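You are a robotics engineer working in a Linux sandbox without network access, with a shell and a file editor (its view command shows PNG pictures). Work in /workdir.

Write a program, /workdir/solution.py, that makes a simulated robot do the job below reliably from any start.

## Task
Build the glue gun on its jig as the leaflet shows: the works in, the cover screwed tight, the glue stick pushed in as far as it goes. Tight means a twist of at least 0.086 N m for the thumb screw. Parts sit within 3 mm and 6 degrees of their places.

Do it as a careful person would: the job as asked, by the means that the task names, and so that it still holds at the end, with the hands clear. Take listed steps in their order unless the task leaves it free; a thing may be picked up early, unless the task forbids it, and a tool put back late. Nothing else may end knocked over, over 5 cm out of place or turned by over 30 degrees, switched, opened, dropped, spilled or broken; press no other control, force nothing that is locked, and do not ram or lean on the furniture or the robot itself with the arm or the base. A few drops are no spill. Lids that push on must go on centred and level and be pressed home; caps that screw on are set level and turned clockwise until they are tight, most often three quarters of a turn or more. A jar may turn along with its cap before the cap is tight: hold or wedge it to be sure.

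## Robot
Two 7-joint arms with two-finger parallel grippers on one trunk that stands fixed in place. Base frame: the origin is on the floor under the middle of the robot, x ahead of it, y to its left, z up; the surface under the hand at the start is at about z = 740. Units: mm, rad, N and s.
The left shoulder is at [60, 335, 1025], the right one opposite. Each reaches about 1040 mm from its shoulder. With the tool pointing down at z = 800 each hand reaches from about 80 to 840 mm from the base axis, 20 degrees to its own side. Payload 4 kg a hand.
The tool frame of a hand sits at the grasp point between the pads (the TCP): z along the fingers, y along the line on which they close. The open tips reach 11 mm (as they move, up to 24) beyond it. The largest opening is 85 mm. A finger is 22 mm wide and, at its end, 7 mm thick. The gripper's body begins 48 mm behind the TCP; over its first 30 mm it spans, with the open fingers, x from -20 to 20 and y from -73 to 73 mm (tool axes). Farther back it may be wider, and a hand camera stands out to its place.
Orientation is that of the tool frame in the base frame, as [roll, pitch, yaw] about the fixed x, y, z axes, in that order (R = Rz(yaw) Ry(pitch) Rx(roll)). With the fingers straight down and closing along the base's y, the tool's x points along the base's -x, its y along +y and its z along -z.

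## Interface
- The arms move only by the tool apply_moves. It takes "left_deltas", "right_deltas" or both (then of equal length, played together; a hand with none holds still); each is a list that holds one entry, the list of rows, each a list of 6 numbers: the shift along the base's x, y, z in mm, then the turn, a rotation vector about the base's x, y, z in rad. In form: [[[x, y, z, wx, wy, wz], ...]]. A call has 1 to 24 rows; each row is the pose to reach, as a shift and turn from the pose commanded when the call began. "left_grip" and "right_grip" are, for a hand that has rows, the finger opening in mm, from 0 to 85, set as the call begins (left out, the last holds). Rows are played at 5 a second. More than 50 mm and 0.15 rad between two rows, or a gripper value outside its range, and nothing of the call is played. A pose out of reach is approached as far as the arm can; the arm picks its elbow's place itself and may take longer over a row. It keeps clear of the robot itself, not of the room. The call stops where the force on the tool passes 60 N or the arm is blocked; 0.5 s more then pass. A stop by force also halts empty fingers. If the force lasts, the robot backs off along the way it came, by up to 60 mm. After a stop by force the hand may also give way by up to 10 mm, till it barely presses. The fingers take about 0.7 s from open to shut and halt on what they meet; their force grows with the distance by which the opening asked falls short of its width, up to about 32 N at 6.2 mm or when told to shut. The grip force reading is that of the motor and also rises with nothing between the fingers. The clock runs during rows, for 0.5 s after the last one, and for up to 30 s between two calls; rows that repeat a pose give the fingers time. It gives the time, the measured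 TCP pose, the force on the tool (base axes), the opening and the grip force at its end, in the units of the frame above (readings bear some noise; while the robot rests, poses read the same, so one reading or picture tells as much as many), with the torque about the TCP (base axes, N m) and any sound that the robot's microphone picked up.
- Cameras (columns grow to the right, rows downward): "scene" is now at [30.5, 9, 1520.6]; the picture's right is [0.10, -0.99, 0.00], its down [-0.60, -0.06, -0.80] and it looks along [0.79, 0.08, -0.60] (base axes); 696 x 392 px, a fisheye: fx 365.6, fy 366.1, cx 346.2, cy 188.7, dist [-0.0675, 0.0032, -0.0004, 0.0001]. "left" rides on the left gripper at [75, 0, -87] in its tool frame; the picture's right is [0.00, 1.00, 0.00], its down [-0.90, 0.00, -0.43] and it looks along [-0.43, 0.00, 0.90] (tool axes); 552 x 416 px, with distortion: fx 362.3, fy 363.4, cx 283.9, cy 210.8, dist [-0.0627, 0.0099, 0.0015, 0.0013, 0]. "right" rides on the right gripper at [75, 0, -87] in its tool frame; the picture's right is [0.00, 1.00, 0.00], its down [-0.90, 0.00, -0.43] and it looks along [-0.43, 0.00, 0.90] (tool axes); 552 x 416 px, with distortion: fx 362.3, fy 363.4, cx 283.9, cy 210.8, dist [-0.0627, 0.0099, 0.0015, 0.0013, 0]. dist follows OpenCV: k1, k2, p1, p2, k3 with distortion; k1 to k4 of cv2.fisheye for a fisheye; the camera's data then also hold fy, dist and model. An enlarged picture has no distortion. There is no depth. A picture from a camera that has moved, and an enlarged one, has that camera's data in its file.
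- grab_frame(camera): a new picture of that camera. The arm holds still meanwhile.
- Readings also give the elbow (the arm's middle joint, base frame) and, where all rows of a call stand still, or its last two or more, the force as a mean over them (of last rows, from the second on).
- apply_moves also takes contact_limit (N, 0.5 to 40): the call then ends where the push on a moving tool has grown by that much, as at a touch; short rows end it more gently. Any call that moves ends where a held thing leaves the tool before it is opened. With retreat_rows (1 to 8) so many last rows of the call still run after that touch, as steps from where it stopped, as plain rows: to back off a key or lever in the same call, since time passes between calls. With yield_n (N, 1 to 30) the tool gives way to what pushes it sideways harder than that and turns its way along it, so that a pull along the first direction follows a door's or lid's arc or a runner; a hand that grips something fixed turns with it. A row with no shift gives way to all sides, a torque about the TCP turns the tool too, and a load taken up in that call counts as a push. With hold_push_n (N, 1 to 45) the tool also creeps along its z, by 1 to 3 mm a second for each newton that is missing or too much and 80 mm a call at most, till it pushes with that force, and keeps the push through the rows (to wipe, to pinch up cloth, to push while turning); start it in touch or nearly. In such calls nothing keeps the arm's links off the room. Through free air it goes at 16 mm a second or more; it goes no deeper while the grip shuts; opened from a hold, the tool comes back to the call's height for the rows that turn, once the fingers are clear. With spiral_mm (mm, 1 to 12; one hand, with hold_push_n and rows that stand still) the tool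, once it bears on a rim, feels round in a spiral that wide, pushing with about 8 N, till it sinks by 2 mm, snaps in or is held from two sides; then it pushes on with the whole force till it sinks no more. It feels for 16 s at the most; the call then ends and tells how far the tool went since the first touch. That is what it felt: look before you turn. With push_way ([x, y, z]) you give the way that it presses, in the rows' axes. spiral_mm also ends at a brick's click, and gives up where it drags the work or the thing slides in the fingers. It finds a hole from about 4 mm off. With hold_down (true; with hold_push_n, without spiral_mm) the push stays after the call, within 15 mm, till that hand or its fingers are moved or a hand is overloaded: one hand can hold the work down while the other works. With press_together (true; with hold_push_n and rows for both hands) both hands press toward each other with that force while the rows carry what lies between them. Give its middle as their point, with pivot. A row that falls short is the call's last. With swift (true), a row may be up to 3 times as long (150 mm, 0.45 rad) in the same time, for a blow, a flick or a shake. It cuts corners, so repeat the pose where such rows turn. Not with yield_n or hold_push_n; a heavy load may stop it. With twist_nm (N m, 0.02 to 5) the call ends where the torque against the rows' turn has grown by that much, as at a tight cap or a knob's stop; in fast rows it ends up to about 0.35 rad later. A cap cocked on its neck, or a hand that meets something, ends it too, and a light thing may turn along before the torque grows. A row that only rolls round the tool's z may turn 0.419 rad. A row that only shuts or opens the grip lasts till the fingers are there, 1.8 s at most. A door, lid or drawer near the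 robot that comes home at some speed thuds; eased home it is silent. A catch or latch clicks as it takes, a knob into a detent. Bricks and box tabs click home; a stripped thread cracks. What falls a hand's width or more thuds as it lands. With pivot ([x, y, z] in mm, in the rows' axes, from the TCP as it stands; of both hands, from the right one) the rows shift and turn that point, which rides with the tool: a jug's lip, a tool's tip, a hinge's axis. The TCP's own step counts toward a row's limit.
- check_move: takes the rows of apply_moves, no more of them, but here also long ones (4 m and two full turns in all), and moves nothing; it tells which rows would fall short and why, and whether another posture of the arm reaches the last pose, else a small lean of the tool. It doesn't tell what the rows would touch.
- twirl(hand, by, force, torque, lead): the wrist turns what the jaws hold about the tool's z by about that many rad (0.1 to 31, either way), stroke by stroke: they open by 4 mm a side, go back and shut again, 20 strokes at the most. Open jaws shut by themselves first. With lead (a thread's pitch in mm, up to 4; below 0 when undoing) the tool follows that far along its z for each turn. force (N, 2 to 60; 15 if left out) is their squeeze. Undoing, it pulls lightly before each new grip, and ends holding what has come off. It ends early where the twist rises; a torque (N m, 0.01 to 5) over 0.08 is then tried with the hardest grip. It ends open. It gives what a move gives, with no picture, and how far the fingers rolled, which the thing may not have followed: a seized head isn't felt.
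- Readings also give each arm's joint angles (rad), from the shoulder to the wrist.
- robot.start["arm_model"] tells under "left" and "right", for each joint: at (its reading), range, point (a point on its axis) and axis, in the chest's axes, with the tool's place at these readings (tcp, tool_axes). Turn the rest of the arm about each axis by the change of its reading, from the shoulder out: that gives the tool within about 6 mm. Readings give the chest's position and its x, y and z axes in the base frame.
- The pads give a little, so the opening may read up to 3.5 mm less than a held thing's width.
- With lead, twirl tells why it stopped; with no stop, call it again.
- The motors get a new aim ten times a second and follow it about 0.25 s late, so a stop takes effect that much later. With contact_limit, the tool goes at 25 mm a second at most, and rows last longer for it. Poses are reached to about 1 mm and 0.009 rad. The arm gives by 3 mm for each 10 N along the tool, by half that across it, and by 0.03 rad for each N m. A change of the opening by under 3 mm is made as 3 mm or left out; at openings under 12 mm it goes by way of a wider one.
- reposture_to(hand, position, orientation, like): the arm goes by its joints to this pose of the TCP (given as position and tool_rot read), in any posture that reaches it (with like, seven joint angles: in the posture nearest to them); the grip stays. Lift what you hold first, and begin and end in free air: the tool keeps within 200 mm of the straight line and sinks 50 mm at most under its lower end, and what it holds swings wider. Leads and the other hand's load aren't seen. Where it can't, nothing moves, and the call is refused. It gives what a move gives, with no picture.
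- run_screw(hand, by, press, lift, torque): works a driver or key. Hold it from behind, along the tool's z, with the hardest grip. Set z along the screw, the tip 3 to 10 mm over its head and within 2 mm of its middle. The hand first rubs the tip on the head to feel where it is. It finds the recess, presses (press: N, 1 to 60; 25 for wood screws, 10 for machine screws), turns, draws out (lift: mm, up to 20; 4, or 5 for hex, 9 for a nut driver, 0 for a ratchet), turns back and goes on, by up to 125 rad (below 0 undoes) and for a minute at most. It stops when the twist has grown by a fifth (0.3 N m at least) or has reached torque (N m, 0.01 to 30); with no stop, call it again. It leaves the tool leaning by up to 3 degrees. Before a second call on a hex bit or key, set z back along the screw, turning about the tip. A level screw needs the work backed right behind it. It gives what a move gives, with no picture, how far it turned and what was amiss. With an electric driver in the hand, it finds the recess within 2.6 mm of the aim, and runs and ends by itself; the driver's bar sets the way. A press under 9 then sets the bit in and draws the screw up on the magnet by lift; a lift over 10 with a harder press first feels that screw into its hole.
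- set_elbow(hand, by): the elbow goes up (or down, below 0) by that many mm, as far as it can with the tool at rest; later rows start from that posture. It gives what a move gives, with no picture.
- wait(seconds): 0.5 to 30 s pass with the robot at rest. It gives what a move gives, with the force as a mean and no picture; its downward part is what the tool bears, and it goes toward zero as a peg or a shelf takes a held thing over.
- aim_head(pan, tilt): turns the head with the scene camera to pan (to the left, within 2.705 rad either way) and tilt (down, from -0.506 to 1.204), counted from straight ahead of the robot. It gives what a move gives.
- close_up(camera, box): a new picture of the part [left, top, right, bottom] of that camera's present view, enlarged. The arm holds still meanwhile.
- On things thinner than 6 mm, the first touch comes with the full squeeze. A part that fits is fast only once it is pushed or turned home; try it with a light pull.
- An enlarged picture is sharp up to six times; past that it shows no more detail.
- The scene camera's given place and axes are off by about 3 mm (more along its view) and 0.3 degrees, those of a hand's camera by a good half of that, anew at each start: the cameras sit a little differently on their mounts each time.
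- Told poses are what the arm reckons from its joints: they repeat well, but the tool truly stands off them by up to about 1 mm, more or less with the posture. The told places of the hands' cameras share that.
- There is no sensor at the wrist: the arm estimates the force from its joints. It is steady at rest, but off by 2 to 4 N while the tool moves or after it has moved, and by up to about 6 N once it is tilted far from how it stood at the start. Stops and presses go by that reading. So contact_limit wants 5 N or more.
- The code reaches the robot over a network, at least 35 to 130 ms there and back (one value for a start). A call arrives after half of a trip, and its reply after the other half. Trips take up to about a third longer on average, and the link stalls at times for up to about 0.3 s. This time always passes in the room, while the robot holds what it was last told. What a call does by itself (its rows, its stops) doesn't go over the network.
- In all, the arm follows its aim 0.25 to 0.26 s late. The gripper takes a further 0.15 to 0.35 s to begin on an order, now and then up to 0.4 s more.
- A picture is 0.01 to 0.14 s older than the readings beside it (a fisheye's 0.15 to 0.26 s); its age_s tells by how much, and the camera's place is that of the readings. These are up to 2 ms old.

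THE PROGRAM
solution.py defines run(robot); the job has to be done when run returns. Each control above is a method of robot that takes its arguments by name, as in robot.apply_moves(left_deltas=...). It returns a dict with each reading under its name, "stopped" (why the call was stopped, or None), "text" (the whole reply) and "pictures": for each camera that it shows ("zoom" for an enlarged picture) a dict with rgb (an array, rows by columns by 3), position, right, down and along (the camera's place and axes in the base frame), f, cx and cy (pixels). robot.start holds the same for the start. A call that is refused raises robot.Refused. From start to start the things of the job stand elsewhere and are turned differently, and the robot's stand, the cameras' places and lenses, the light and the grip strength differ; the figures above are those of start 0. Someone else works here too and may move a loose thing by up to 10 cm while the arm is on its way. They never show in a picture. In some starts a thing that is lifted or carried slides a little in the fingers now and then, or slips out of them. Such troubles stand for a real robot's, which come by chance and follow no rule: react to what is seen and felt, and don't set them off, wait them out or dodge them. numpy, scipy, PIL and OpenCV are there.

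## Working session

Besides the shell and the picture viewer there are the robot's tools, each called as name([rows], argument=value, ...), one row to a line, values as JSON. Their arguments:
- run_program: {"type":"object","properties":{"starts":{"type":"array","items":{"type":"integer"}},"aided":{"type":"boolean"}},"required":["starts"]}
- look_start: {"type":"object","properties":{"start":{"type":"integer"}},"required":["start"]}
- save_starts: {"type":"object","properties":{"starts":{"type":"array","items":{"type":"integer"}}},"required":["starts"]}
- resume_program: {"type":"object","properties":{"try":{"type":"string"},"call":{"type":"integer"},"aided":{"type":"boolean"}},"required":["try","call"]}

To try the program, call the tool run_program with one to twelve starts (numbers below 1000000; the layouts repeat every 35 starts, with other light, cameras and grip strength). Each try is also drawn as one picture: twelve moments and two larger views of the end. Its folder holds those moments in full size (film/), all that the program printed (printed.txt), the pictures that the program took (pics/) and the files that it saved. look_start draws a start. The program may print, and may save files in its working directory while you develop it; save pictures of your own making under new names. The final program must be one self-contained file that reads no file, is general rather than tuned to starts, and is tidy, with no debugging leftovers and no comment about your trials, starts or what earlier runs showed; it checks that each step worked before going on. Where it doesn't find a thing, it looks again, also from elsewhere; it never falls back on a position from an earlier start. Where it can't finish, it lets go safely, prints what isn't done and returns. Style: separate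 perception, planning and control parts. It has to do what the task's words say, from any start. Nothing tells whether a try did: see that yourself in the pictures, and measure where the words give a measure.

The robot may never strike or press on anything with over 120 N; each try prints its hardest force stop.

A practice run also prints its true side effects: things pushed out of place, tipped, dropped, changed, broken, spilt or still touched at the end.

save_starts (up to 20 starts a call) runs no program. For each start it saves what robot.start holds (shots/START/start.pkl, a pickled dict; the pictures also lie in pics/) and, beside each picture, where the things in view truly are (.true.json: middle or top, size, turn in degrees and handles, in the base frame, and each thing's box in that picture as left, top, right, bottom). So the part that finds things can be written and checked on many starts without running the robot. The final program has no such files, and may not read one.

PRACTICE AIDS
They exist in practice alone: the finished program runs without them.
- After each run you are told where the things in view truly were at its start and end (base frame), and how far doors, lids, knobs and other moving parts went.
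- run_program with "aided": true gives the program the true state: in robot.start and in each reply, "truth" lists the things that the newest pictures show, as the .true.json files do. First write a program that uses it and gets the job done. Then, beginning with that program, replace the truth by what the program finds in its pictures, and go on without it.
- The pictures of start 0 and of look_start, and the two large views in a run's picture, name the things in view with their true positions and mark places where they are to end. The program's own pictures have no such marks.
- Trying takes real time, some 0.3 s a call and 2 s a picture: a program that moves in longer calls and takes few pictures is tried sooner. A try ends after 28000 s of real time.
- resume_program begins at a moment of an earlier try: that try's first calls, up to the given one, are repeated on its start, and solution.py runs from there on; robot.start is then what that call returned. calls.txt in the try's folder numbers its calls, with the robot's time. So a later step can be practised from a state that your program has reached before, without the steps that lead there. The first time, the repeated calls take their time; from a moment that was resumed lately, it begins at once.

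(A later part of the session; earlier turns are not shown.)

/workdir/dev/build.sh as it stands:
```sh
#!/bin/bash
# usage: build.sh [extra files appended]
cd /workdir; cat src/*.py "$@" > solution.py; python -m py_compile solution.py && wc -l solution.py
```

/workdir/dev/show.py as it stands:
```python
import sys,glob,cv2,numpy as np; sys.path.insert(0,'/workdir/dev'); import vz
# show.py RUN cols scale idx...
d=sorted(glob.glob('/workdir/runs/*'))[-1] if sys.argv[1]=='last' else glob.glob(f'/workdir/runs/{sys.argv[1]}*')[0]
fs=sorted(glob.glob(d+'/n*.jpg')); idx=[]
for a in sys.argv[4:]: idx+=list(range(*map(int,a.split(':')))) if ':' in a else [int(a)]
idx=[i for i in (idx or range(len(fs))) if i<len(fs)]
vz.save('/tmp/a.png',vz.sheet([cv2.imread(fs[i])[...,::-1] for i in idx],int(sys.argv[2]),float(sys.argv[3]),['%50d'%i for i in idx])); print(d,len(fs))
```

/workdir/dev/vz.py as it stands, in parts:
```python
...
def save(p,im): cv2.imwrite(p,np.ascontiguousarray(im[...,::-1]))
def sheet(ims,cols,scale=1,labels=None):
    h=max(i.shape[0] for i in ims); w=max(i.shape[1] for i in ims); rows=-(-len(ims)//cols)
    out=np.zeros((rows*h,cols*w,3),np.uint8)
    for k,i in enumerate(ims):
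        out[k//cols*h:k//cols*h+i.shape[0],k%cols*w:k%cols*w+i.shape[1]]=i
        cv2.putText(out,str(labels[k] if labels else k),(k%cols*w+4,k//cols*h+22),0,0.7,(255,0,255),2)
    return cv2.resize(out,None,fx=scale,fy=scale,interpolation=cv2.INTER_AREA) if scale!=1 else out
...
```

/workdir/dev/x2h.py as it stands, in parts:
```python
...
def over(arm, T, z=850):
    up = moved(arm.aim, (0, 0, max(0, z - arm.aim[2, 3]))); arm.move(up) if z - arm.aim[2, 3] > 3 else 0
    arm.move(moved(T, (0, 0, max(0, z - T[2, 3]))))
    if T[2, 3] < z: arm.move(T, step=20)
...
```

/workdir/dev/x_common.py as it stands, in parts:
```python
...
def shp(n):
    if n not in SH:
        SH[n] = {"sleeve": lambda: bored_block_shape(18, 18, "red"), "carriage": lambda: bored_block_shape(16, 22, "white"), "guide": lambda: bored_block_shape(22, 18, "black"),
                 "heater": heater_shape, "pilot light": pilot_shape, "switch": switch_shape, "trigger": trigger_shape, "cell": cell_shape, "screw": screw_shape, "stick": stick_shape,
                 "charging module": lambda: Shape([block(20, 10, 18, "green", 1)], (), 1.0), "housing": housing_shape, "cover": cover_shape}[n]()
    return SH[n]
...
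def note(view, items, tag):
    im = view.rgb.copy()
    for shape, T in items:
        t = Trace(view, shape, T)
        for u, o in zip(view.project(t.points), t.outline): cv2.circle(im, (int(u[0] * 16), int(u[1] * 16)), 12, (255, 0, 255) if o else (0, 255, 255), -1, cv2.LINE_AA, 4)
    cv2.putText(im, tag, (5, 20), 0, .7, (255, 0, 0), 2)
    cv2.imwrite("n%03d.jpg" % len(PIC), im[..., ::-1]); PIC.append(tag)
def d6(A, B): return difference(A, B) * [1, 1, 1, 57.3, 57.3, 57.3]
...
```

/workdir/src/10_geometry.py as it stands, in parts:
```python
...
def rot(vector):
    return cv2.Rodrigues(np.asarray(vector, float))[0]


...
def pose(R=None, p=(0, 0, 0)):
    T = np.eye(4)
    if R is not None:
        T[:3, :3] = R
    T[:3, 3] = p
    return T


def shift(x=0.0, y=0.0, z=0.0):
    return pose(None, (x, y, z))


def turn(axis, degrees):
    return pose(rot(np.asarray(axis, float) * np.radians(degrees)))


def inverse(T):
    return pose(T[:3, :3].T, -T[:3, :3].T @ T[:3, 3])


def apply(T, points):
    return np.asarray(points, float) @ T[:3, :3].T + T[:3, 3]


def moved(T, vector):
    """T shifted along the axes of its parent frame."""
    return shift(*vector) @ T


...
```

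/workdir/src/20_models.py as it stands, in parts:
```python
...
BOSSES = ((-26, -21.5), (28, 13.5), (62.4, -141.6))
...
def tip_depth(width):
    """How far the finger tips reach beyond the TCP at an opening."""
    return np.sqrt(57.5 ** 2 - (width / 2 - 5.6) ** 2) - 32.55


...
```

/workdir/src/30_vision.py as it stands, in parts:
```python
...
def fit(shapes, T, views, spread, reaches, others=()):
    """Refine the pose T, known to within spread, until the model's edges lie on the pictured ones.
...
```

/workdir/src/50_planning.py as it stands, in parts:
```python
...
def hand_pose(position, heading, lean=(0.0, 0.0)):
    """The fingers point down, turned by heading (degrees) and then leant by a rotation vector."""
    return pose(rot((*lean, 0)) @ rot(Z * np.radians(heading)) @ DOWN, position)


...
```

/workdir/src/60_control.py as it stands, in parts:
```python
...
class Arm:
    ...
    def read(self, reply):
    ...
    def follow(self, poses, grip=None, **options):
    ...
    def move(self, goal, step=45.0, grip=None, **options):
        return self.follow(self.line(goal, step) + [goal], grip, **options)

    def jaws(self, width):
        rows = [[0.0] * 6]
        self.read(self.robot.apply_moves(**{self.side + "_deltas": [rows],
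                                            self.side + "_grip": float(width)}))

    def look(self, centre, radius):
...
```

resume_program(try="023_start6", call=334)

```text
start 6: the program ran to its end; ended at 799 s after 74 calls; force stops 0; side effects: none; picture: runs/025_start6/film.png
truly, at the start (base frame, mm): heater middle [753.0, 282.0, 758.0], turned -90.0 degrees; red stick sleeve middle [641.0, 361.0, 758.0], turned -4.0 degrees; white feed carriage middle [702.0, 325.0, 758.0], turned 71.0 degrees; black stick guide middle [711.0, 253.0, 758.0], turned -26.0 degrees; glue gun trigger middle [511.0, 240.0, 748.0], turned 92.0 degrees; power switch middle [747.0, 389.0, 762.0], turned 112.0 degrees; pilot light module middle [774.0, 371.0, 761.0], turned -89.0 degrees; battery cell middle [623.0, 311.0, 757.0], turned -90.0 degrees; charging module middle [671.0, 369.0, 757.0], turned -98.0 degrees; glue gun cover middle [666.0, -179.0, 755.0], turned -90.0 degrees; long glue stick middle [799.0, -175.0, 763.0], turned -90.0 degrees; thumb screw middle [741.0, -66.0, 748.0], turned -43.0 degrees; thumb screw middle [593.0, -145.0, 761.0], turned -90.0 degrees; thumb screw middle [504.0, -222.0, 748.0], turned -67.0 degrees; right gun parts board middle [688.0, -175.0, 752.0], turned -90.0 degrees; left gun parts board middle [678.0, 310.0, 748.0], turned -90.0 degrees
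truly, at the end (base frame, mm): glue gun trigger middle [687.0, 72.0, 765.0], turned -91.0 degrees; power switch middle [715.0, 26.0, 771.0], turned 90.0 degrees; pilot light module middle [719.0, 50.0, 770.0], turned -90.0 degrees; glue gun cover middle [672.0, 73.0, 774.0], turned -90.0 degrees; long glue stick middle [799.0, -175.0, 763.0], turned -90.0 degrees; thumb screw middle [741.0, -66.0, 748.0], turned -43.0 degrees; thumb screw middle [598.0, 10.0, 779.0], turned 60.0 degrees; glue gun housing middle [673.0, 73.0, 765.0], turned -90.0 degrees; glue gun jig middle [678.0, 80.0, 750.0], turned -90.0 degrees; right gun parts board middle [688.0, -175.0, 752.0], turned -90.0 degrees; left gun parts board middle [678.0, 310.0, 748.0], turned -90.0 degrees; glue gun leaflet middle [929.0, 46.0, 873.0], turned -91.0 degrees; denim shorts middle [647.0, 664.0, 773.0], its own corners (two of the hem, then the upper outer ends) [[637.0, 618.0, 741.0], [767.0, 627.0, 741.0], [765.0, 732.0, 746.0], [617.0, 757.0, 742.0]], the middle of its top edge [723.0, 684.0, 741.0], 18% lying open
tilt 0 z 1.5 nm 0.06 step 4 STOP -0.7 15.6 [-1.2  0.4 -0.3] [-0.19, -0.05, -0.21] 0.8 stopped in row 2 (right hand): the torque grew by the amount asked; the commanded pose is now the measured one
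tilt 0 z 1.5 nm 0.09 step 4 STOP -1.2 15.6 [ 0.2 -0.4 -0.7] [-0.05, 0.0, 0.02] 0.9 
tilt 0 z 1.5 nm 0.12 step 4 STOP -7.2 15.6 [-1.9 -0.6 -0.3] [0.0, -0.17, -0.14] 1.2 
tilt 0 z 1.5 nm 0.15 step 4 STOP -18.1 16.1 [-0.9  0.6 -1.8] [0.0, 0.04, -0.06] 2.0 
tilt 0 z 1.5 nm 0.2 step 4 STOP -15.8 15.6 [-0.4  0.2 -1. ] [0.04, 0.0, 0.06] 2.0 
[0.08, 0.08, 0.07, 0.08, 0.07, 0.09]
tilt -22 z 3.5 nm 0.06 step 4 STOP -1.0 16.1 [-0.6 -0.8 -1.7] [0.01, -0.15, -0.09] 0.8 stopped in row 2 (right hand): the torque grew by the amount asked; the commanded pose is now the measured one
tilt -22 z 3.5 nm 0.09 step 4 STOP -4.3 15.6 [-0.4 -0.9 -2.1] [0.21, -0.17, -0.3] 1.0 
tilt -22 z 3.5 nm 0.12 step 4 free -59.6 16.1 [-2.3 -1.9  2.7] [0.46, 0.02, 0.11] 4.8 
tilt -22 z 3.5 nm 0.15 step 4 STOP -9.6 16.1 [-1.1 -1.5 -1. ] [0.17, -0.22, -0.21] 1.3 
tilt -22 z 25 nm 0.04 step 4 STOP -39.7 0.0 [-0.7 -1.2 -1.8] [0.2, 0.01, 0.03] 2.8 
tilt -22 z 25 nm 0.06 step 4 STOP -3.0 0.0 [-0.9 -0.1 -2.4] [0.06, -0.06, -0.15] 1.0 stopped in row 3 (right hand): the torque grew by the amount asked; the commanded pose is now the measured one
tilt -22 z 25 nm 0.09 step 4 free -85.5 0.0 [-0.3  0.7 -2.5] [-0.04, -0.05, -0.05] 5.9 
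tilt -22 z 25 nm 0.06 step 8 STOP -57.1 0.0 [-2.2 -0.1 -1.2] [0.18, -0.19, -0.17] 2.4 stopped in row 8 (right hand): the torque grew by the amount asked; the commanded pose is now the measured one
tilt -22 z 25 nm 0.09 step 8 STOP -58.5 0.0 [-0.1 -0.8 -1.1] [0.14, 0.05, 0.03] 2.4
```

```bash
cd /workdir
cat > dev/x9.py <<'E'
def tail(r): return [l for l in r["text"].split("\n") if not l.startswith(("left", "right", "time", "chest", "head"))]
def run(robot):
    L, R = Arm(robot, "left"), Arm(robot, "right"); TILT = -28
    R.mount = shift(1.28, 1.74, 2.18) @ pose(rot(np.radians([-.12, 0, .1]))); C = shift(740.6, 71.8, 781.4) @ turn(Z, -90.79)
    def at(p, h, tilt=TILT): return shift(*p) @ hand_pose((0, 0, 0), h) @ turn(Y, tilt) @ shift(x=2, z=-tip_depth(16))
    T = shift(592.92, -144.7, 768.7); pick = at(T[:3, 3] - (0, 0, 1), 28); print(pick.round(2))
    R.jaws(28); over(R, moved(pick, (0, 0, 25)), 830); R.move(pick, step=8, contact_limit=8); R.jaws(0); print("screw", R.width); rel = inverse(R.pose) @ T
    R.move(moved(R.aim, (0, 0, 30)), step=10); top = C @ shift(*BOSSES[1], 4.5); top = pose(T[:3, :3], top[:3, 3]); over(R, moved(top @ inverse(rel), (0, 0, 20)), 845)
    v = R.look(apply(top, (0, 0, 5)), 35); v.slack = v.slack * .01
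    P, _ = fit(shp("screw"), R.pose @ rel, [v], (1, 1, .4, .02, .02, .001), [2, 1.5, 1, 1, .6, .4, .3]); C2, _ = fit(shp("cover"), C, [v], (1, 1, .4, .002, .002, .002), [2, 1.5, 1, 1, .6, .4, .3], [(shp("screw"), P, 1)])
    note(v, [(shp("screw"), P), (shp("cover"), C2)], "screw in hand"); print("in hand", d6(P, R.pose @ rel), d6(C2, C)); rel = inverse(R.pose) @ P
    top = pose(T[:3, :3], (C2 @ shift(*BOSSES[1], 4.5))[:3, 3]); goal = top @ inverse(rel)
    R.move(moved(goal, (0, 0, 16))); st = R.move(moved(goal, (0, 0, 3)), step=2, contact_limit=6); print("down", bool(st), d6(R.pose @ rel, top)[:3], R.force)
    if (R.pose @ rel)[2, 3] - top[2, 3] > 7:
        for r in (.8, 1.5):
            R.follow([moved(goal, (r * np.cos(a), r * np.sin(a), 8)) for a in np.arange(10) * np.pi / 4] + [moved(goal, (0, 0, 8))], contact_limit=20); print("wiggle", d6(R.pose @ rel, top)[:3], R.force)
            if (R.pose @ rel)[2, 3] - top[2, 3] < 8.8: break
        st = R.move(moved(goal, (0, 0, 3)), step=2, contact_limit=6); print("down", bool(st), d6(R.pose @ rel, top)[:3], R.force)
    R.jaws(25); note(R.look(apply(top, (0, 0, 2)), 22), [], "set"); turned = 0; span = 90; t0 = time.time()
    for i in range(30):
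        p = lambda a: top[:3, 3] + (0, 0, max(0, 4.7 - .7 * (turned + a) / 360) - .5)
        R.follow([at(p(0), 28 + a) for a in np.linspace(-span / 2 if i else 0, span / 2, 5)[1:]] + [at(p(0), 28 + span / 2)], swift=True); R.jaws(0); f0 = R.force; w0 = R.width; e0 = d6(R.pose, R.aim)[:3]
        R.follow([at(p(a), 28 + span / 2 - a) for a in np.linspace(0, span, 13)[1:]]); turned += span; line = f"{i} w {w0} {R.width} e {e0} {d6(R.pose, R.aim)[:3]} F {f0} {R.force} tz {R.reply['right_ft_torque'][2]}"
        if i > 21: a = robot.wait(seconds=.5)["right_ft_torque"][2]
        R.jaws(25)
        if i > 21: b = robot.wait(seconds=.5)["right_ft_torque"][2]; line += f" held {a} free {b} diff {a - b:.2f}"; note(R.look(apply(top, (0, 0, 2)), 16), [], f"s{i}")
        print(line, tail(R.reply))
    print(time.time() - t0, R.reply["time"])
E
dev/build.sh dev/x_common.py dev/x2h.py dev/x9.py; grep -h grasp_force runs/*/printed.txt | sort | uniq -c | head; grep -h "picked" runs/01*/printed.txt | head -3
```

```text
706 solution.py
      1 dict_keys(['stopped', 'text', 'time', 'left_position', 'left_tool_rot', 'left_wrist_force', 'left_ft_torque', 'left_width', 'left_grasp_force', 'left_joint angles', 'left_elbow', 'right_position', 'right_tool_rot', 'right_wrist_force', 'right_ft_torque', 'right_width', 'right_grasp_force', 'right_joint angles', 'right_elbow', "left joints allow a turn about the tool's z of", 'chest position', 'chest axes', 'head pan, tilt', 'truth', 'pictures']) dict_keys([]) 1.112511396408081 (array([-0.1, -0.3,  0.2]), array([0., 0., 0.]))
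      2 left_grasp_force: 0.0
      3 left_grasp_force: 0.1
      1 left_grasp_force: 15.9
      1 right_grasp_force: 0.0
      3 right_grasp_force: 0.1
      2 right_grasp_force: 0.2
 picked None err [-0.41  0.05 -0.42  0.16  0.22  0.24] w 18.0 20.0 call heading 86
 picked None err [-0.16  0.33  0.    0.25 -0.07  0.19] w 19.9 20.4 call heading 90
 picked None err [-0.04  0.64  0.37 -0.35  0.29 -0.16] w 18.0 19.3 call heading 154
```

resume_program(try="021_start6", call=305)

```text
start 6: the program crashed; ended at 469 s after 20 calls; force stops 0; side effects: gun screw2 is still touched; picture: runs/026_start6/film.png
truly, at the start (base frame, mm): heater middle [753.0, 282.0, 758.0], turned -90.0 degrees; red stick sleeve middle [641.0, 361.0, 758.0], turned -4.0 degrees; white feed carriage middle [702.0, 325.0, 758.0], turned 71.0 degrees; black stick guide middle [711.0, 253.0, 758.0], turned -26.0 degrees; glue gun trigger middle [511.0, 240.0, 748.0], turned 92.0 degrees; power switch middle [747.0, 389.0, 762.0], turned 112.0 degrees; pilot light module middle [774.0, 371.0, 761.0], turned -89.0 degrees; battery cell middle [623.0, 311.0, 757.0], turned -90.0 degrees; charging module middle [671.0, 369.0, 757.0], turned -98.0 degrees; glue gun cover middle [666.0, -179.0, 755.0], turned -90.0 degrees; long glue stick middle [799.0, -175.0, 763.0], turned -90.0 degrees; thumb screw middle [741.0, -66.0, 748.0], turned -43.0 degrees; thumb screw middle [593.0, -145.0, 761.0], turned -90.0 degrees; thumb screw middle [504.0, -222.0, 748.0], turned -67.0 degrees; right gun parts board middle [688.0, -175.0, 752.0], turned -90.0 degrees; left gun parts board middle [678.0, 310.0, 748.0], turned -90.0 degrees
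truly, at the end (base frame, mm): black stick guide middle [740.0, 20.0, 767.0], turned 91.0 degrees; glue gun trigger middle [688.0, 70.0, 765.0], turned -86.0 degrees; power switch middle [716.0, 26.0, 771.0], turned 90.0 degrees; pilot light module middle [719.0, 50.0, 770.0], turned -89.0 degrees; glue gun cover middle [674.0, 74.0, 776.0], turned -90.0 degrees; long glue stick middle [798.0, -175.0, 763.0], turned -90.0 degrees; thumb screw middle [754.0, 46.0, 784.0], turned -123.0 degrees; glue gun housing middle [673.0, 73.0, 765.0], turned -89.0 degrees; glue gun jig middle [678.0, 80.0, 750.0], turned -90.0 degrees; glue gun leaflet middle [929.0, 46.0, 873.0], turned -91.0 degrees; right gun parts board middle [687.0, -174.0, 752.0], turned -90.0 degrees; left gun parts board middle [678.0, 310.0, 748.0], turned -90.0 degrees; denim shorts middle [647.0, 664.0, 773.0], its own corners (two of the hem, then the upper outer ends) [[637.0, 618.0, 741.0], [767.0, 627.0, 741.0], [765.0, 732.0, 746.0], [617.0, 757.0, 742.0]], the middle of its top edge [723.0, 684.0, 741.0], 18% lying open
[[  -0.78   -0.47    0.41  581.04]
 [  -0.41    0.88    0.22 -151.02]
 [  -0.47    0.     -0.88  788.75]
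 [   0.      0.      0.      1.  ]]
screw 16.1
in hand [0.05 1.29 0.17 0.66 0.58 0.  ] [ 0.08  0.27 -0.07 -0.06  0.04  0.04]
down True [-0.72  1.05 10.84] [-1.8 -2.6  0.8]
wiggle [-0.67  0.99 10.85] [-4.6 -3.3  4.1]
wiggle [-0.5   1.05 10.8 ] [-5.7 -3.7  7.3]
down True [-1.06  0.9  10.75] [-1.8 -2.8 -0.9]
Traceback (most recent call last):
  File "solution.py", line 701, in run
    R.follow([at(p(a), 28 + span / 2 - a) for a in np.linspace(0, span, 13)[1:]]); turned += span; line = f"{i} w {w0} {R.width} e {e0} {d6(R.pose, R.aim)[:3]} F {f0} {R.force} tz {R.reply['right_ft_torque'][2]}"
    ~~~~~~~~^^^^^^^^^^^^^^^^^^^^^^^^^^^^^^^^^^^^^^^^^^^^^^^^^^^^^^^^^^^^^^^^^^^^^
  File "solution.py", line 580, in follow
    stopped = self.read(self.robot.apply_moves(**orders, **options))["stopped"]
                        ~~~~~~~~~~~~~~~~~~~~~~^^^^^^^^^^^^^^^^^^^^^
Refused: row 1 steps farther than a row can; nothing moved
```

```bash
cd /workdir && tail -12 runs/026_start6/calls.txt; python - <<'E'
import glob,cv2,sys,numpy as np
sys.path.insert(0,'dev'); import vz
a=sorted(glob.glob('runs/026_start6/n*.jpg')); b=sorted(glob.glob('runs/026_start6/film/*'))
print(b)
ims=[cv2.imread(f)[...,::-1] for f in a]+[cv2.resize(cv2.imread(f),(552,417))[...,::-1] for f in b[-4:]]
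vz.save('/tmp/a.png',vz.sheet(ims,3,1))
E
```

```text
313 453.0 s apply_moves
314 453.9 s apply_moves
315 454.0 s close_up
316 455.0 s apply_moves
317 457.0 s apply_moves
318 459.8 s apply_moves
319 462.5 s apply_moves
320 463.9 s apply_moves
321 465.3 s apply_moves
322 465.4 s close_up
323 467.4 s apply_moves
324 468.6 s apply_moves
['runs/026_start6/film/00_441s.png', 'runs/026_start6/film/01_441s.png', 'runs/026_start6/film/02_441s.png', 'runs/026_start6/film/03_465s.png', 'runs/026_start6/film/04_465s.png', 'runs/026_start6/film/05_465s.png', 'runs/026_start6/film/06_465s.png', 'runs/026_start6/film/07_465s.png', 'runs/026_start6/film/08_465s.png', 'runs/026_start6/film/09_469s.png', 'runs/026_start6/film/10_469s.png', 'runs/026_start6/film/11_469s.png']
```

View /tmp/a.png

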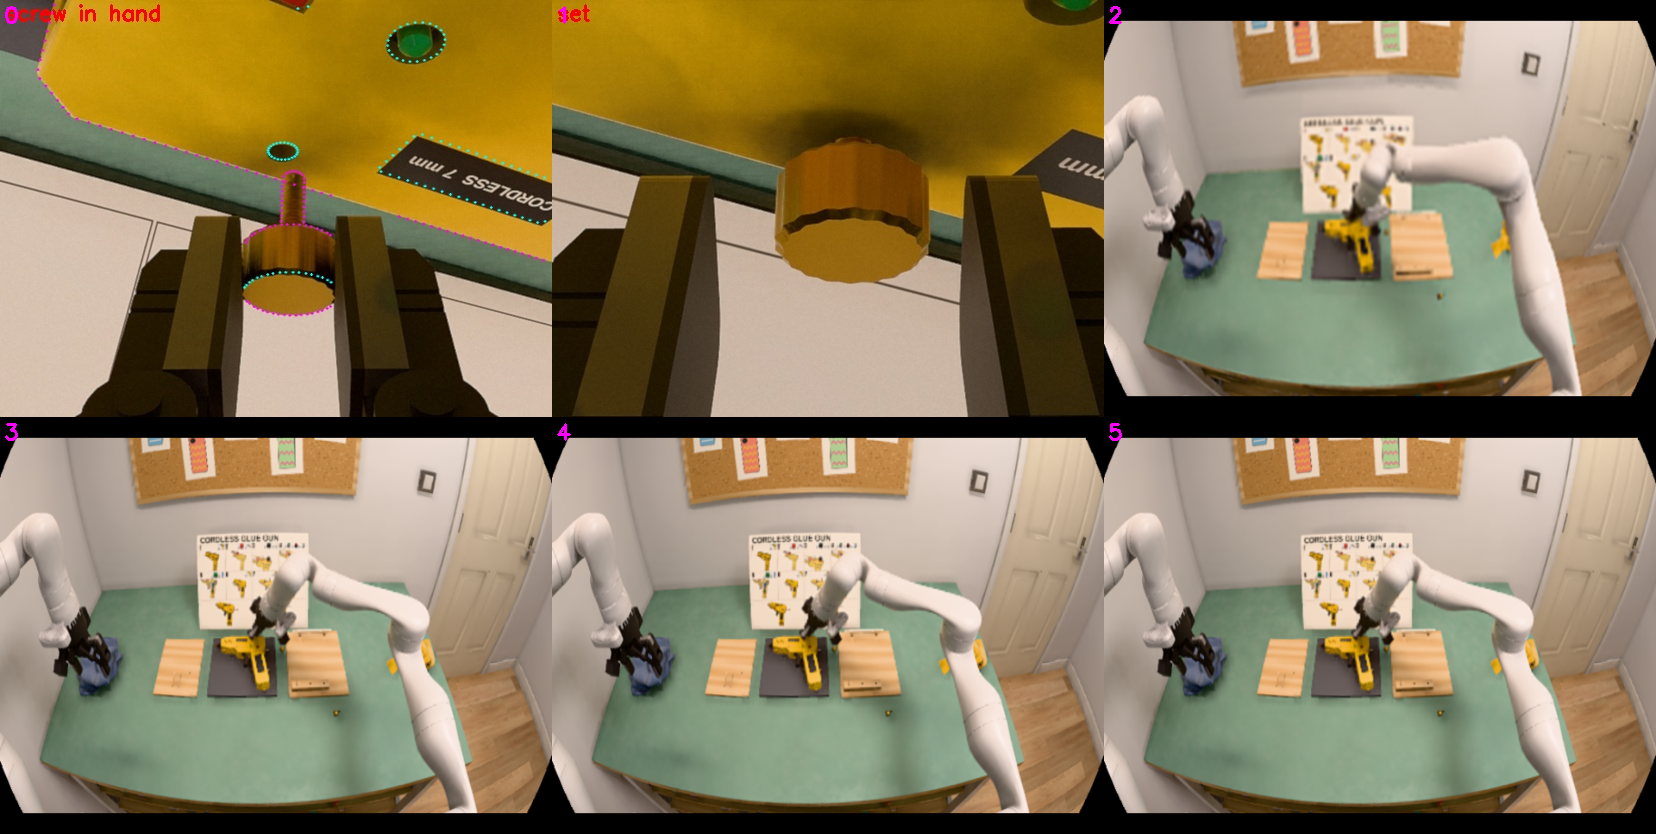

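```bash
cd /workdir && python - <<'E'
s=open('dev/x9.py').read()
a=s.index("    T = shift(592.92"); b=s.index("turned = 0;")
s=s[:a]+'''    top = shift(753.8, 43.9, 785.9); R.move(at(top[:3, 3] + (0, 0, 4), 28)); print(d6(R.pose, R.aim))
    for kw, n in ((dict(swift=True), 4), ({}, 12)):
        for sgn in (1, -1, 1, -1):
            h = R.heading; P = [at(top[:3, 3] + (0, 0, 4), a) for a in np.linspace(h, 28 + sgn * 45, n + 1)[1:]]; t = R.reply["time"]
            st = R.follow(P + [P[-1]], **kw); print(kw, st, d6(R.pose, P[-1]), R.reply["time"] - t, R.reply["right_joint angles"], tail(R.reply))
    '''+s[b:]
s=s.replace("np.linspace(-span / 2 if i else 0, span / 2, 5)[1:]] + [at(p(0), 28 + span / 2)], swift=True)","np.linspace(-span / 2, span / 2, 13)[1:]])")
open('dev/x9.py','w').write(s)
E
dev/build.sh dev/x_common.py dev/x2h.py dev/x9.py
```

```text
698 solution.py
```

resume_program(try="026_start6", call=322)

```text
start 6: the program crashed; ended at 491 s after 12 calls; force stops 0; side effects: gun screw2 is still touched; picture: runs/027_start6/film.png
truly, at the start (base frame, mm): heater middle [753.0, 282.0, 758.0], turned -90.0 degrees; red stick sleeve middle [641.0, 361.0, 758.0], turned -4.0 degrees; white feed carriage middle [702.0, 325.0, 758.0], turned 71.0 degrees; black stick guide middle [711.0, 253.0, 758.0], turned -26.0 degrees; glue gun trigger middle [511.0, 240.0, 748.0], turned 92.0 degrees; power switch middle [747.0, 389.0, 762.0], turned 112.0 degrees; pilot light module middle [774.0, 371.0, 761.0], turned -89.0 degrees; battery cell middle [623.0, 311.0, 757.0], turned -90.0 degrees; charging module middle [671.0, 369.0, 757.0], turned -98.0 degrees; glue gun cover middle [666.0, -179.0, 755.0], turned -90.0 degrees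; long glue stick middle [799.0, -175.0, 763.0], turned -90.0 degrees; thumb screw middle [741.0, -66.0, 748.0], turned -43.0 degrees; thumb screw middle [593.0, -145.0, 761.0], turned -90.0 degrees; thumb screw middle [504.0, -222.0, 748.0], turned -67.0 degrees; right gun parts board middle [688.0, -175.0, 752.0], turned -90.0 degrees; left gun parts board middle [678.0, 310.0, 748.0], turned -90.0 degrees
truly, at the end (base frame, mm): black stick guide middle [740.0, 20.0, 767.0], turned 91.0 degrees; glue gun trigger middle [688.0, 70.0, 765.0], turned -86.0 degrees; power switch middle [716.0, 26.0, 771.0], turned 90.0 degrees; pilot light module middle [719.0, 50.0, 770.0], turned -89.0 degrees; glue gun cover middle [674.0, 74.0, 776.0], turned -90.0 degrees; long glue stick middle [798.0, -175.0, 763.0], turned -90.0 degrees; thumb screw middle [754.0, 46.0, 784.0], turned -123.0 degrees; glue gun housing middle [673.0, 73.0, 765.0], turned -89.0 degrees; glue gun jig middle [678.0, 80.0, 750.0], turned -90.0 degrees; glue gun leaflet middle [929.0, 46.0, 873.0], turned -91.0 degrees; right gun parts board middle [687.0, -174.0, 752.0], turned -90.0 degrees; left gun parts board middle [678.0, 310.0, 748.0], turned -90.0 degrees; denim shorts middle [647.0, 664.0, 773.0], its own corners (two of the hem, then the upper outer ends) [[637.0, 618.0, 741.0], [767.0, 627.0, 741.0], [765.0, 732.0, 746.0], [617.0, 757.0, 742.0]], the middle of its top edge [723.0, 684.0, 741.0], 18% lying open
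[ 0.07  0.28 -0.13  0.2  -0.03  0.18]
{'swift': True} None [ -4.47   2.37  -0.05   0.03   0.02 -21.61] 2.0 [0.003, 1.47, -1.517, 0.967, 1.494, 1.096, 3.061] []
{'swift': True} None [ 0.17 -0.23  0.35 -0.16  0.09  0.08] 2.2000000000000455 [0.485, 1.248, -0.627, 0.705, 1.107, 1.164, 1.792] []
{'swift': True} None [ -4.67   2.37   0.15  -0.12  -0.26 -21.44] 2.5 [0.003, 1.475, -1.529, 0.972, 1.513, 1.105, 3.058] []
{'swift': True} None [-0.13  0.27 -0.45  0.2   0.04  0.1 ] 2.3999999999999773 [0.476, 1.251, -0.654, 0.712, 1.133, 1.166, 1.782] []
{} None [ -4.07   2.17  -0.75   0.12   0.43 -21.46] 2.8999999999999773 [0.003, 1.489, -1.559, 0.958, 1.522, 1.121, 3.07] []
{} None [-0.83 -0.33 -0.25 -0.47 -0.05 -0.11] 3.2000000000000455 [0.389, 1.417, -1.293, 0.696, 1.745, 1.426, 1.74] []
{} None [ -4.87   2.57   0.65   0.18  -0.3  -22.01] 2.5 [0.0, 1.475, -1.531, 0.979, 1.518, 1.1, 3.044] []
{} None [-0.33 -0.53  0.25  0.38  0.28  0.44] 3.1999999999999886 [0.377, 1.405, -1.271, 0.707, 1.709, 1.401, 1.747] []
Traceback (most recent call last):
  File "solution.py", line 693, in run
    R.follow([at(p(a), 28 + span / 2 - a) for a in np.linspace(0, span, 13)[1:]]); turned += span; line = f"{i} w {w0} {R.width} e {e0} {d6(R.pose, R.aim)[:3]} F {f0} {R.force} tz {R.reply['right_ft_torque'][2]}"
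    ~~~~~~~~^^^^^^^^^^^^^^^^^^^^^^^^^^^^^^^^^^^^^^^^^^^^^^^^^^^^^^^^^^^^^^^^^^^^^
  File "solution.py", line 580, in follow
    stopped = self.read(self.robot.apply_moves(**orders, **options))["stopped"]
                        ~~~~~~~~~~~~~~~~~~~~~~^^^^^^^^^^^^^^^^^^^^^
Refused: row 1 steps farther than a row can; nothing moved
```

```bash
cd /workdir && python - <<'E'
import pickle,numpy as np
np.set_printoptions(precision=3,suppress=True,linewidth=170)
s=pickle.load(open('shots/6/start.pkl','rb'))
for side in('left','right'):
    m=s['arm_model'][side]
    for k,v in m.items():
        if isinstance(v,list) and isinstance(v[0],dict):
            for j in v: print(side,j)
        else: print(k,v)
print([k for k in s])
E
grep -rh "allow a turn" runs/*/printed.txt | sort | uniq -c | head; grep -rh "would fall short" runs/*/printed.txt | cut -c1-300 | sort | uniq -c | sort -rn | head -8
```

```text
at [-0.66061, 0.50039, -1.21894, 1.54479, 0.47229, 1.42628, 2.55446]
range [[-3.05433, 3.05433], [-2.19911, 2.19911], [-3.05433, 3.05433], [0.03491, 2.53073], [-3.05433, 3.05433], [-2.04204, 2.04204], [-3.05433, 3.05433]]
point [[60.0, 330.0, -128.4], [56.7, 334.2, 0.0], [132.5, 401.2, 184.6], [209.4, 458.2, 372.0], [378.4, 339.0, 345.2], [465.6, 280.9, 330.1], [465.8, 280.5, 162.7]]
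axis [[0.0, 0.0, -1.0], [-0.6136, 0.7896, 0.0], [0.3789, 0.2944, 0.8774], [0.4389, 0.7775, -0.4504], [0.8243, -0.5479, -0.1425], [0.5536, 0.8328, -0.0001], [0.0013, -0.001, -1.0]]
slides [False, False, False, False, False, False, False]
tcp [465.9, 280.4, 20.6]
tool_axes [[-1.0, -0.0005, -0.0013], [-0.0005, 1.0, -0.001], [0.0013, -0.001, -1.0]]
at [-0.1782, 0.50876, -0.80338, 1.34163, 0.36146, 1.4392, 2.53474]
range [[-3.05433, 3.05433], [-2.19911, 2.19911], [-3.05433, 3.05433], [0.03491, 2.53073], [-3.05433, 3.05433], [-2.04204, 2.04204], [-3.05433, 3.05433]]
point [[60.0, -330.0, -128.4], [59.0, -335.3, 0.0], [158.8, -359.7, 183.7], [256.5, -372.8, 369.7], [423.0, -249.9, 344.7], [509.2, -189.8, 330.8], [509.1, -189.7, 163.3]]
axis [[0.0, 0.0, 1.0], [0.1772, 0.9842, 0.0], [-0.4794, 0.0863, -0.8733], [-0.4955, 0.7947, 0.3506], [-0.8143, -0.5655, 0.1309], [-0.5704, 0.8214, 0.0], [-0.0003, -0.0003, 1.0]]
slides [False, False, False, False, False, False, False]
tcp [509.2, -189.6, 21.3]
tool_axes [[-1.0, -0.0002, -0.0003], [-0.0002, 1.0, 0.0003], [0.0003, 0.0003, -1.0]]
['stopped', 'text', 'time', 'left_position', 'left_tool_rot', 'left_wrist_force', 'left_ft_torque', 'left_width', 'left_grasp_force', 'left_joint angles', 'left_elbow', 'right_position', 'right_tool_rot', 'right_wrist_force', 'right_ft_torque', 'right_width', 'right_grasp_force', 'right_joint angles', 'right_elbow', 'chest position', 'chest axes', 'head pan, tilt', 'pictures', 'arm_model']
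      1 dict_keys(['stopped', 'text', 'time', 'left_position', 'left_tool_rot', 'left_wrist_force', 'left_ft_torque', 'left_width', 'left_grasp_force', 'left_joint angles', 'left_elbow', 'right_position', 'right_tool_rot', 'right_wrist_force', 'right_ft_torque', 'right_width', 'right_grasp_force', 'right_joint angles', 'right_elbow', "left joints allow a turn about the tool's z of", 'chest position', 'chest axes', 'head pan, tilt', 'truth', 'pictures']) dict_keys([]) 1.112511396408081 (array([-0.1, -0.3,  0.2]), array([0., 0., 0.]))
      1 left joints allow a turn about the tool's z of: [0.873, -6.283]
      1 left joints allow a turn about the tool's z of: [1.396, -6.283]
      1 right joints allow a turn about the tool's z of: [1.047, -5.934]
      1 right joints allow a turn about the tool's z of: [5.934, -0.698]
      1 right joints allow a turn about the tool's z of: [6.283, -1.396]
      1 dict_keys(['stopped', 'text', 'left hand would fall short', 'truth', 'pictures']) left hand would fall short: row 2, 3, 4 (row 2: joint 4 at its end (1 is at the shoulder); short by 341.0 mm and 0.0 rad; another posture of the arm reaches the last pose)
      1 -180 right hand would fall short: row 1 (row 1: joint 4 at its end (1 is at the shoulder); short by 70.0 mm and 0.611 rad; no clear posture reaches the last pose from here; it does with the tool turned by [0.367, -0.367, 0.0] rad about the base axes) dict_keys(['stopped', 'text', 'right hand would f
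      1 -180 right hand would fall short: row 1 (row 1: joint 4 at its end (1 is at the shoulder); short by 6.0 mm and 0.052 rad; no clear posture reaches the last pose from here; it does with the tool turned by [0.192, -0.192, 0.0] rad about the base axes) dict_keys(['stopped', 'text', 'right hand would fa
```

```bash
cd /workdir
python - <<'E'
s=open('dev/x9.py').read()
a=s.index("    top = shift(753.8"); b=s.index("turned = 0;")
s=s[:a]+'''    top = shift(753.8, 43.9, 785.9); R.move(moved(R.aim, (0, 0, 40))); R.move(hand_pose((650, 0, 850), -60)); R.move(at(top[:3, 3] + (0, 0, 40), -152)); R.move(at(top[:3, 3] + (0, 0, 12), -152)); print(d6(R.pose, R.aim))
    v = R.look(apply(top, (0, 0, 5)), 45); v.slack = v.slack * .01; C2, _ = fit(shp("cover"), C, [v], (1, 1, .4, .002, .002, .005), [2, 1.5, 1, 1, .6, .4, .3], [(shp("screw"), moved(top, (0, 0, 5)), 2)]); print("cover", d6(C2, C)); note(v, [(shp("cover"), C2)], "cover")
    top = shift(*(C2 @ shift(*BOSSES[1], 4.5))[:3, 3]); R.move(at(top[:3, 3] + (0, 0, 4.5), -152)); R.move(at(top[:3, 3] + (0, 0, 4.5), -152 - 45))
    '''+s[b:]
s=s.replace("28 + a","-152 + a").replace("28 + span","-152 + span").replace("TILT = -28","TILT = 28").replace("shift(x=2,","shift(x=-2,")
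open('dev/x9.py','w').write(s)
E
dev/build.sh dev/x_common.py dev/x2h.py dev/x9.py
```

```text
696 solution.py
```

resume_program(try="026_start6", call=322)

```text
start 6: the program ran to its end; ended at 754 s after 151 calls; force stops 0; side effects: none; picture: runs/028_start6/film.png
truly, at the start (base frame, mm): heater middle [753.0, 282.0, 758.0], turned -90.0 degrees; red stick sleeve middle [641.0, 361.0, 758.0], turned -4.0 degrees; white feed carriage middle [702.0, 325.0, 758.0], turned 71.0 degrees; black stick guide middle [711.0, 253.0, 758.0], turned -26.0 degrees; glue gun trigger middle [511.0, 240.0, 748.0], turned 92.0 degrees; power switch middle [747.0, 389.0, 762.0], turned 112.0 degrees; pilot light module middle [774.0, 371.0, 761.0], turned -89.0 degrees; battery cell middle [623.0, 311.0, 757.0], turned -90.0 degrees; charging module middle [671.0, 369.0, 757.0], turned -98.0 degrees; glue gun cover middle [666.0, -179.0, 755.0], turned -90.0 degrees; long glue stick middle [799.0, -175.0, 763.0], turned -90.0 degrees; thumb screw middle [741.0, -66.0, 748.0], turned -43.0 degrees; thumb screw middle [593.0, -145.0, 761.0], turned -90.0 degrees; thumb screw middle [504.0, -222.0, 748.0], turned -67.0 degrees; right gun parts board middle [688.0, -175.0, 752.0], turned -90.0 degrees; left gun parts board middle [678.0, 310.0, 748.0], turned -90.0 degrees
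truly, at the end (base frame, mm): heater middle [742.0, 148.0, 767.0], turned -92.0 degrees; glue gun trigger middle [687.0, 72.0, 765.0], turned -93.0 degrees; power switch middle [716.0, 24.0, 771.0], turned 89.0 degrees; pilot light module middle [719.0, 48.0, 770.0], turned -91.0 degrees; glue gun cover middle [674.0, 72.0, 774.0], turned -91.0 degrees; long glue stick middle [798.0, -175.0, 763.0], turned -90.0 degrees; thumb screw middle [743.0, -64.0, 748.0], turned 48.0 degrees; thumb screw middle [753.0, 43.0, 779.0], turned -152.0 degrees; glue gun housing middle [673.0, 73.0, 765.0], turned -91.0 degrees; glue gun jig middle [678.0, 80.0, 750.0], turned -90.0 degrees; glue gun leaflet middle [929.0, 46.0, 873.0], turned -91.0 degrees; right gun parts board middle [687.0, -174.0, 752.0], turned -90.0 degrees; left gun parts board middle [678.0, 310.0, 748.0], turned -90.0 degrees; denim shorts middle [647.0, 664.0, 773.0], its own corners (two of the hem, then the upper outer ends) [[637.0, 618.0, 741.0], [767.0, 627.0, 741.0], [765.0, 732.0, 746.0], [617.0, 757.0, 742.0]], the middle of its top edge [723.0, 684.0, 741.0], 18% lying open
3 -0.14] F [-0.7  0.3 -2.2] [-0.7 -2.2 -1.2] tz 0.08 []
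8 w 15.6 15.6 e [-0.16  0.46  0.11] [-0.02  0.22  0.11] F [-2.   0.5 -0.8] [-2.3 -1.7 -0.2] tz 0.15 []
9 w 15.6 15.6 e [-0.32  0.22 -0.27] [-0.2   0.04 -0.1 ] F [-0.3 -0.2 -2.7] [-2.1 -2.7 -1.9] tz 0.2 []
10 w 15.6 15.6 e [-0.21 -0.22 -0.79] [ 0.17  0.13 -0.4 ] F [-0.4  0.3 -2.8] [-0.6 -2.2 -0.9] tz 0.33 []
11 w 15.6 15.6 e [-0.55  0.01  0.42] [-0.38 -0.51  0.41] F [-0.6 -0.9 -1.8] [-4.4 -4.6 -0.4] tz 0.28 []
12 w 15.6 15.6 e [-0.02  0.52  0.21] [ 0.72 -0.51  0.11] F [-1.5  0.2 -1.5] [ 0.6 -4.1 -1.1] tz 0.25 []
13 w 15.6 15.6 e [-0.13  0.33 -0.18] [0.08 0.13 0.09] F [-0.6  0.5 -3.1] [-1.8 -2.1 -1.4] tz 0.26 []
14 w 15.6 15.6 e [-0.36 -0.11 -0.07] [-0.29 -0.6  -0.03] F [-3.1 -0.4 -2.3] [-4.3 -3.5  0.1] tz 0.12 []
15 w 15.6 15.6 e [ 0.01  0.35 -0.15] [ 0.53 -0.05  0.13] F [-1.8 -0.1 -1.3] [-1.7 -2.8 -0.4] tz 0.09 []
16 w 15.6 15.6 e [-0.3   0.64  0.17] [ 0.17 -0.05  0.38] F [-1.3 -0.3 -2.2] [-1.6 -2.7  0.1] tz 0.28 []
17 w 15.6 15.6 e [-0.21  0.54  0.33] [ 0.17 -0.6   0.45] F [-1.1 -0.1 -1.3] [-2.  -5.2  0. ] tz 0.11 []
18 w 15.6 15.6 e [-0.46  0.51  0.39] [ 0.63 -0.51  0.61] F [-2.7  0.1 -1.9] [-1.6 -3.4 -0.8] tz 0.17 []
19 w 15.6 15.6 e [-0.32  0.22  0.45] [ 0.44 -0.88  0.87] F [-2.3  1.2  1.3] [-0.9 -4.4  1.4] tz 0.2 []
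20 w 15.6 15.6 e [0.27 0.41 0.72] [ 0.99 -0.97  0.84] F [-0.9 -0.2  1. ] [ 1.  -2.8  0.6] tz -0.03 []
21 w 15.6 15.6 e [-0.36  0.51  0.97] [ 0.63 -1.52  1.09] F [-2.4  1.4  1.7] [-0.3 -3.3  2.5] tz 0.14 []
22 w 15.6 15.6 e [-0.16  0.72  1.14] [0. 0. 0.] F [-1.5  1.8  1.1] [ 0.  -4.   1.8] tz 0.26 held 0.26 free 0.21 diff 0.05 []
23 w 16.1 15.6 e [ 2.6 -1.5  0.8] [0. 0. 0.] F [1.2 1.3 0.8] [ 0.3 -3.8  3.7] tz 0.17 held 0.17 free 0.23 diff -0.06 []
24 w 15.6 16.1 e [ 2.1 -1.3  0.9] [0. 0. 0.] F [ 1.1 -0.9  2.2] [-3.1 -5.   5. ] tz 0.09 held 0.11 free 0.06 diff 0.05 []
25 w 16.1 16.1 e [ 2.5 -2.1  0.5] [0. 0. 0.] F [0.4 3.3 4.5] [-2.9 -3.4  8.3] tz 0.15 held 0.15 free 0.11 diff 0.04 []
26 w 16.1 15.6 e [ 2.  -1.6  0.7] [0. 0. 0.] F [-0.3  2.4  9.5] [-1.9 -1.5 10.5] tz 0.29 held 0.28 free 0.21 diff 0.07 []
27 w 15.6 15.6 e [ 2.7 -2.8  0. ] [0. 0. 0.] F [ 0.6  6.3 11.1] [-0.6 -1.5 14. ] tz 0.35 held 0.33 free 0.11 diff 0.22 []
28 w 15.6 15.6 e [ 2.1 -3.3  0.5] [0. 0. 0.] F [ 1.1  5.3 14.7] [-1.2 -0.4 16.4] tz 0.17 held 0.16 free 0.13 diff 0.03 []
29 w 15.6 15.6 e [ 1.5 -2.7  0.8] [0. 0. 0.] F [-0.4  4.8 17.6] [-0.2 -0.3 17.8] tz 0.4 held 0.4 free 0.12 diff 0.28 []
1076.6989345550537 752.8
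```

```bash
cd /workdir
head -12 runs/028_start6/printed.txt | cut -c1-170; python dev/show.py last 3 0.9
```

```text
[ 0.17 -0.35  0.05 -0.03  0.09  0.18]
cover [-0.03  1.72 -0.08  0.01  0.01  0.83]
0 w 15.6 15.6 e [0.04 0.31 0.09] [-0.11  0.04  0.02] F [-2.3 -0.8 -1.9] [-1.9 -2.5 -1.6] tz 0.23 []
1 w 15.6 15.6 e [-0.42 -0.07  0.23] [-0.38 -0.42  0.45] F [-1.9 -0.5 -2.3] [-5.7 -3.7 -1. ] tz 0.13 []
2 w 15.6 15.6 e [0.21 0.25 0.08] [ 0.35 -0.33  0.15] F [-1.3 -0.1 -3. ] [ 0.1 -2.4 -1.4] tz 0.09 []
3 w 15.6 15.6 e [-0.06  0.41  0.05] [-0.02  0.22  0.32] F [-2.2 -0.9 -2.8] [-0.7 -2.5 -1.2] tz 0.1 []
4 w 15.6 15.6 e [-0.56  0.33  0.05] [-0.2  -0.7   0.02] F [-3.3 -0.5 -2.2] [-4.5 -3.9 -1.2] tz 0.19 []
5 w 15.6 15.6 e [-0.32  0.38  0.04] [ 0.26 -0.05  0.18] F [-2.6  0.1 -1.4] [-1.  -2.9 -1.5] tz 0.13 []
6 w 15.6 15.6 e [-0.3   0.06 -0.01] [-0.29 -0.15  0.06] F [-3.1 -0.1 -0.8] [-1.1 -1.8 -1.2] tz 0.09 []
7 w 15.6 15.6 e [-0.18  0.51 -0.28] [ 0.17 -0.33 -0.14] F [-0.7  0.3 -2.2] [-0.7 -2.2 -1.2] tz 0.08 []
8 w 15.6 15.6 e [-0.16  0.46  0.11] [-0.02  0.22  0.11] F [-2.   0.5 -0.8] [-2.3 -1.7 -0.2] tz 0.15 []
9 w 15.6 15.6 e [-0.32  0.22 -0.27] [-0.2   0.04 -0.1 ] F [-0.3 -0.2 -2.7] [-2.1 -2.7 -1.9] tz 0.2 []
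/workdir/runs/028_start6 9
```

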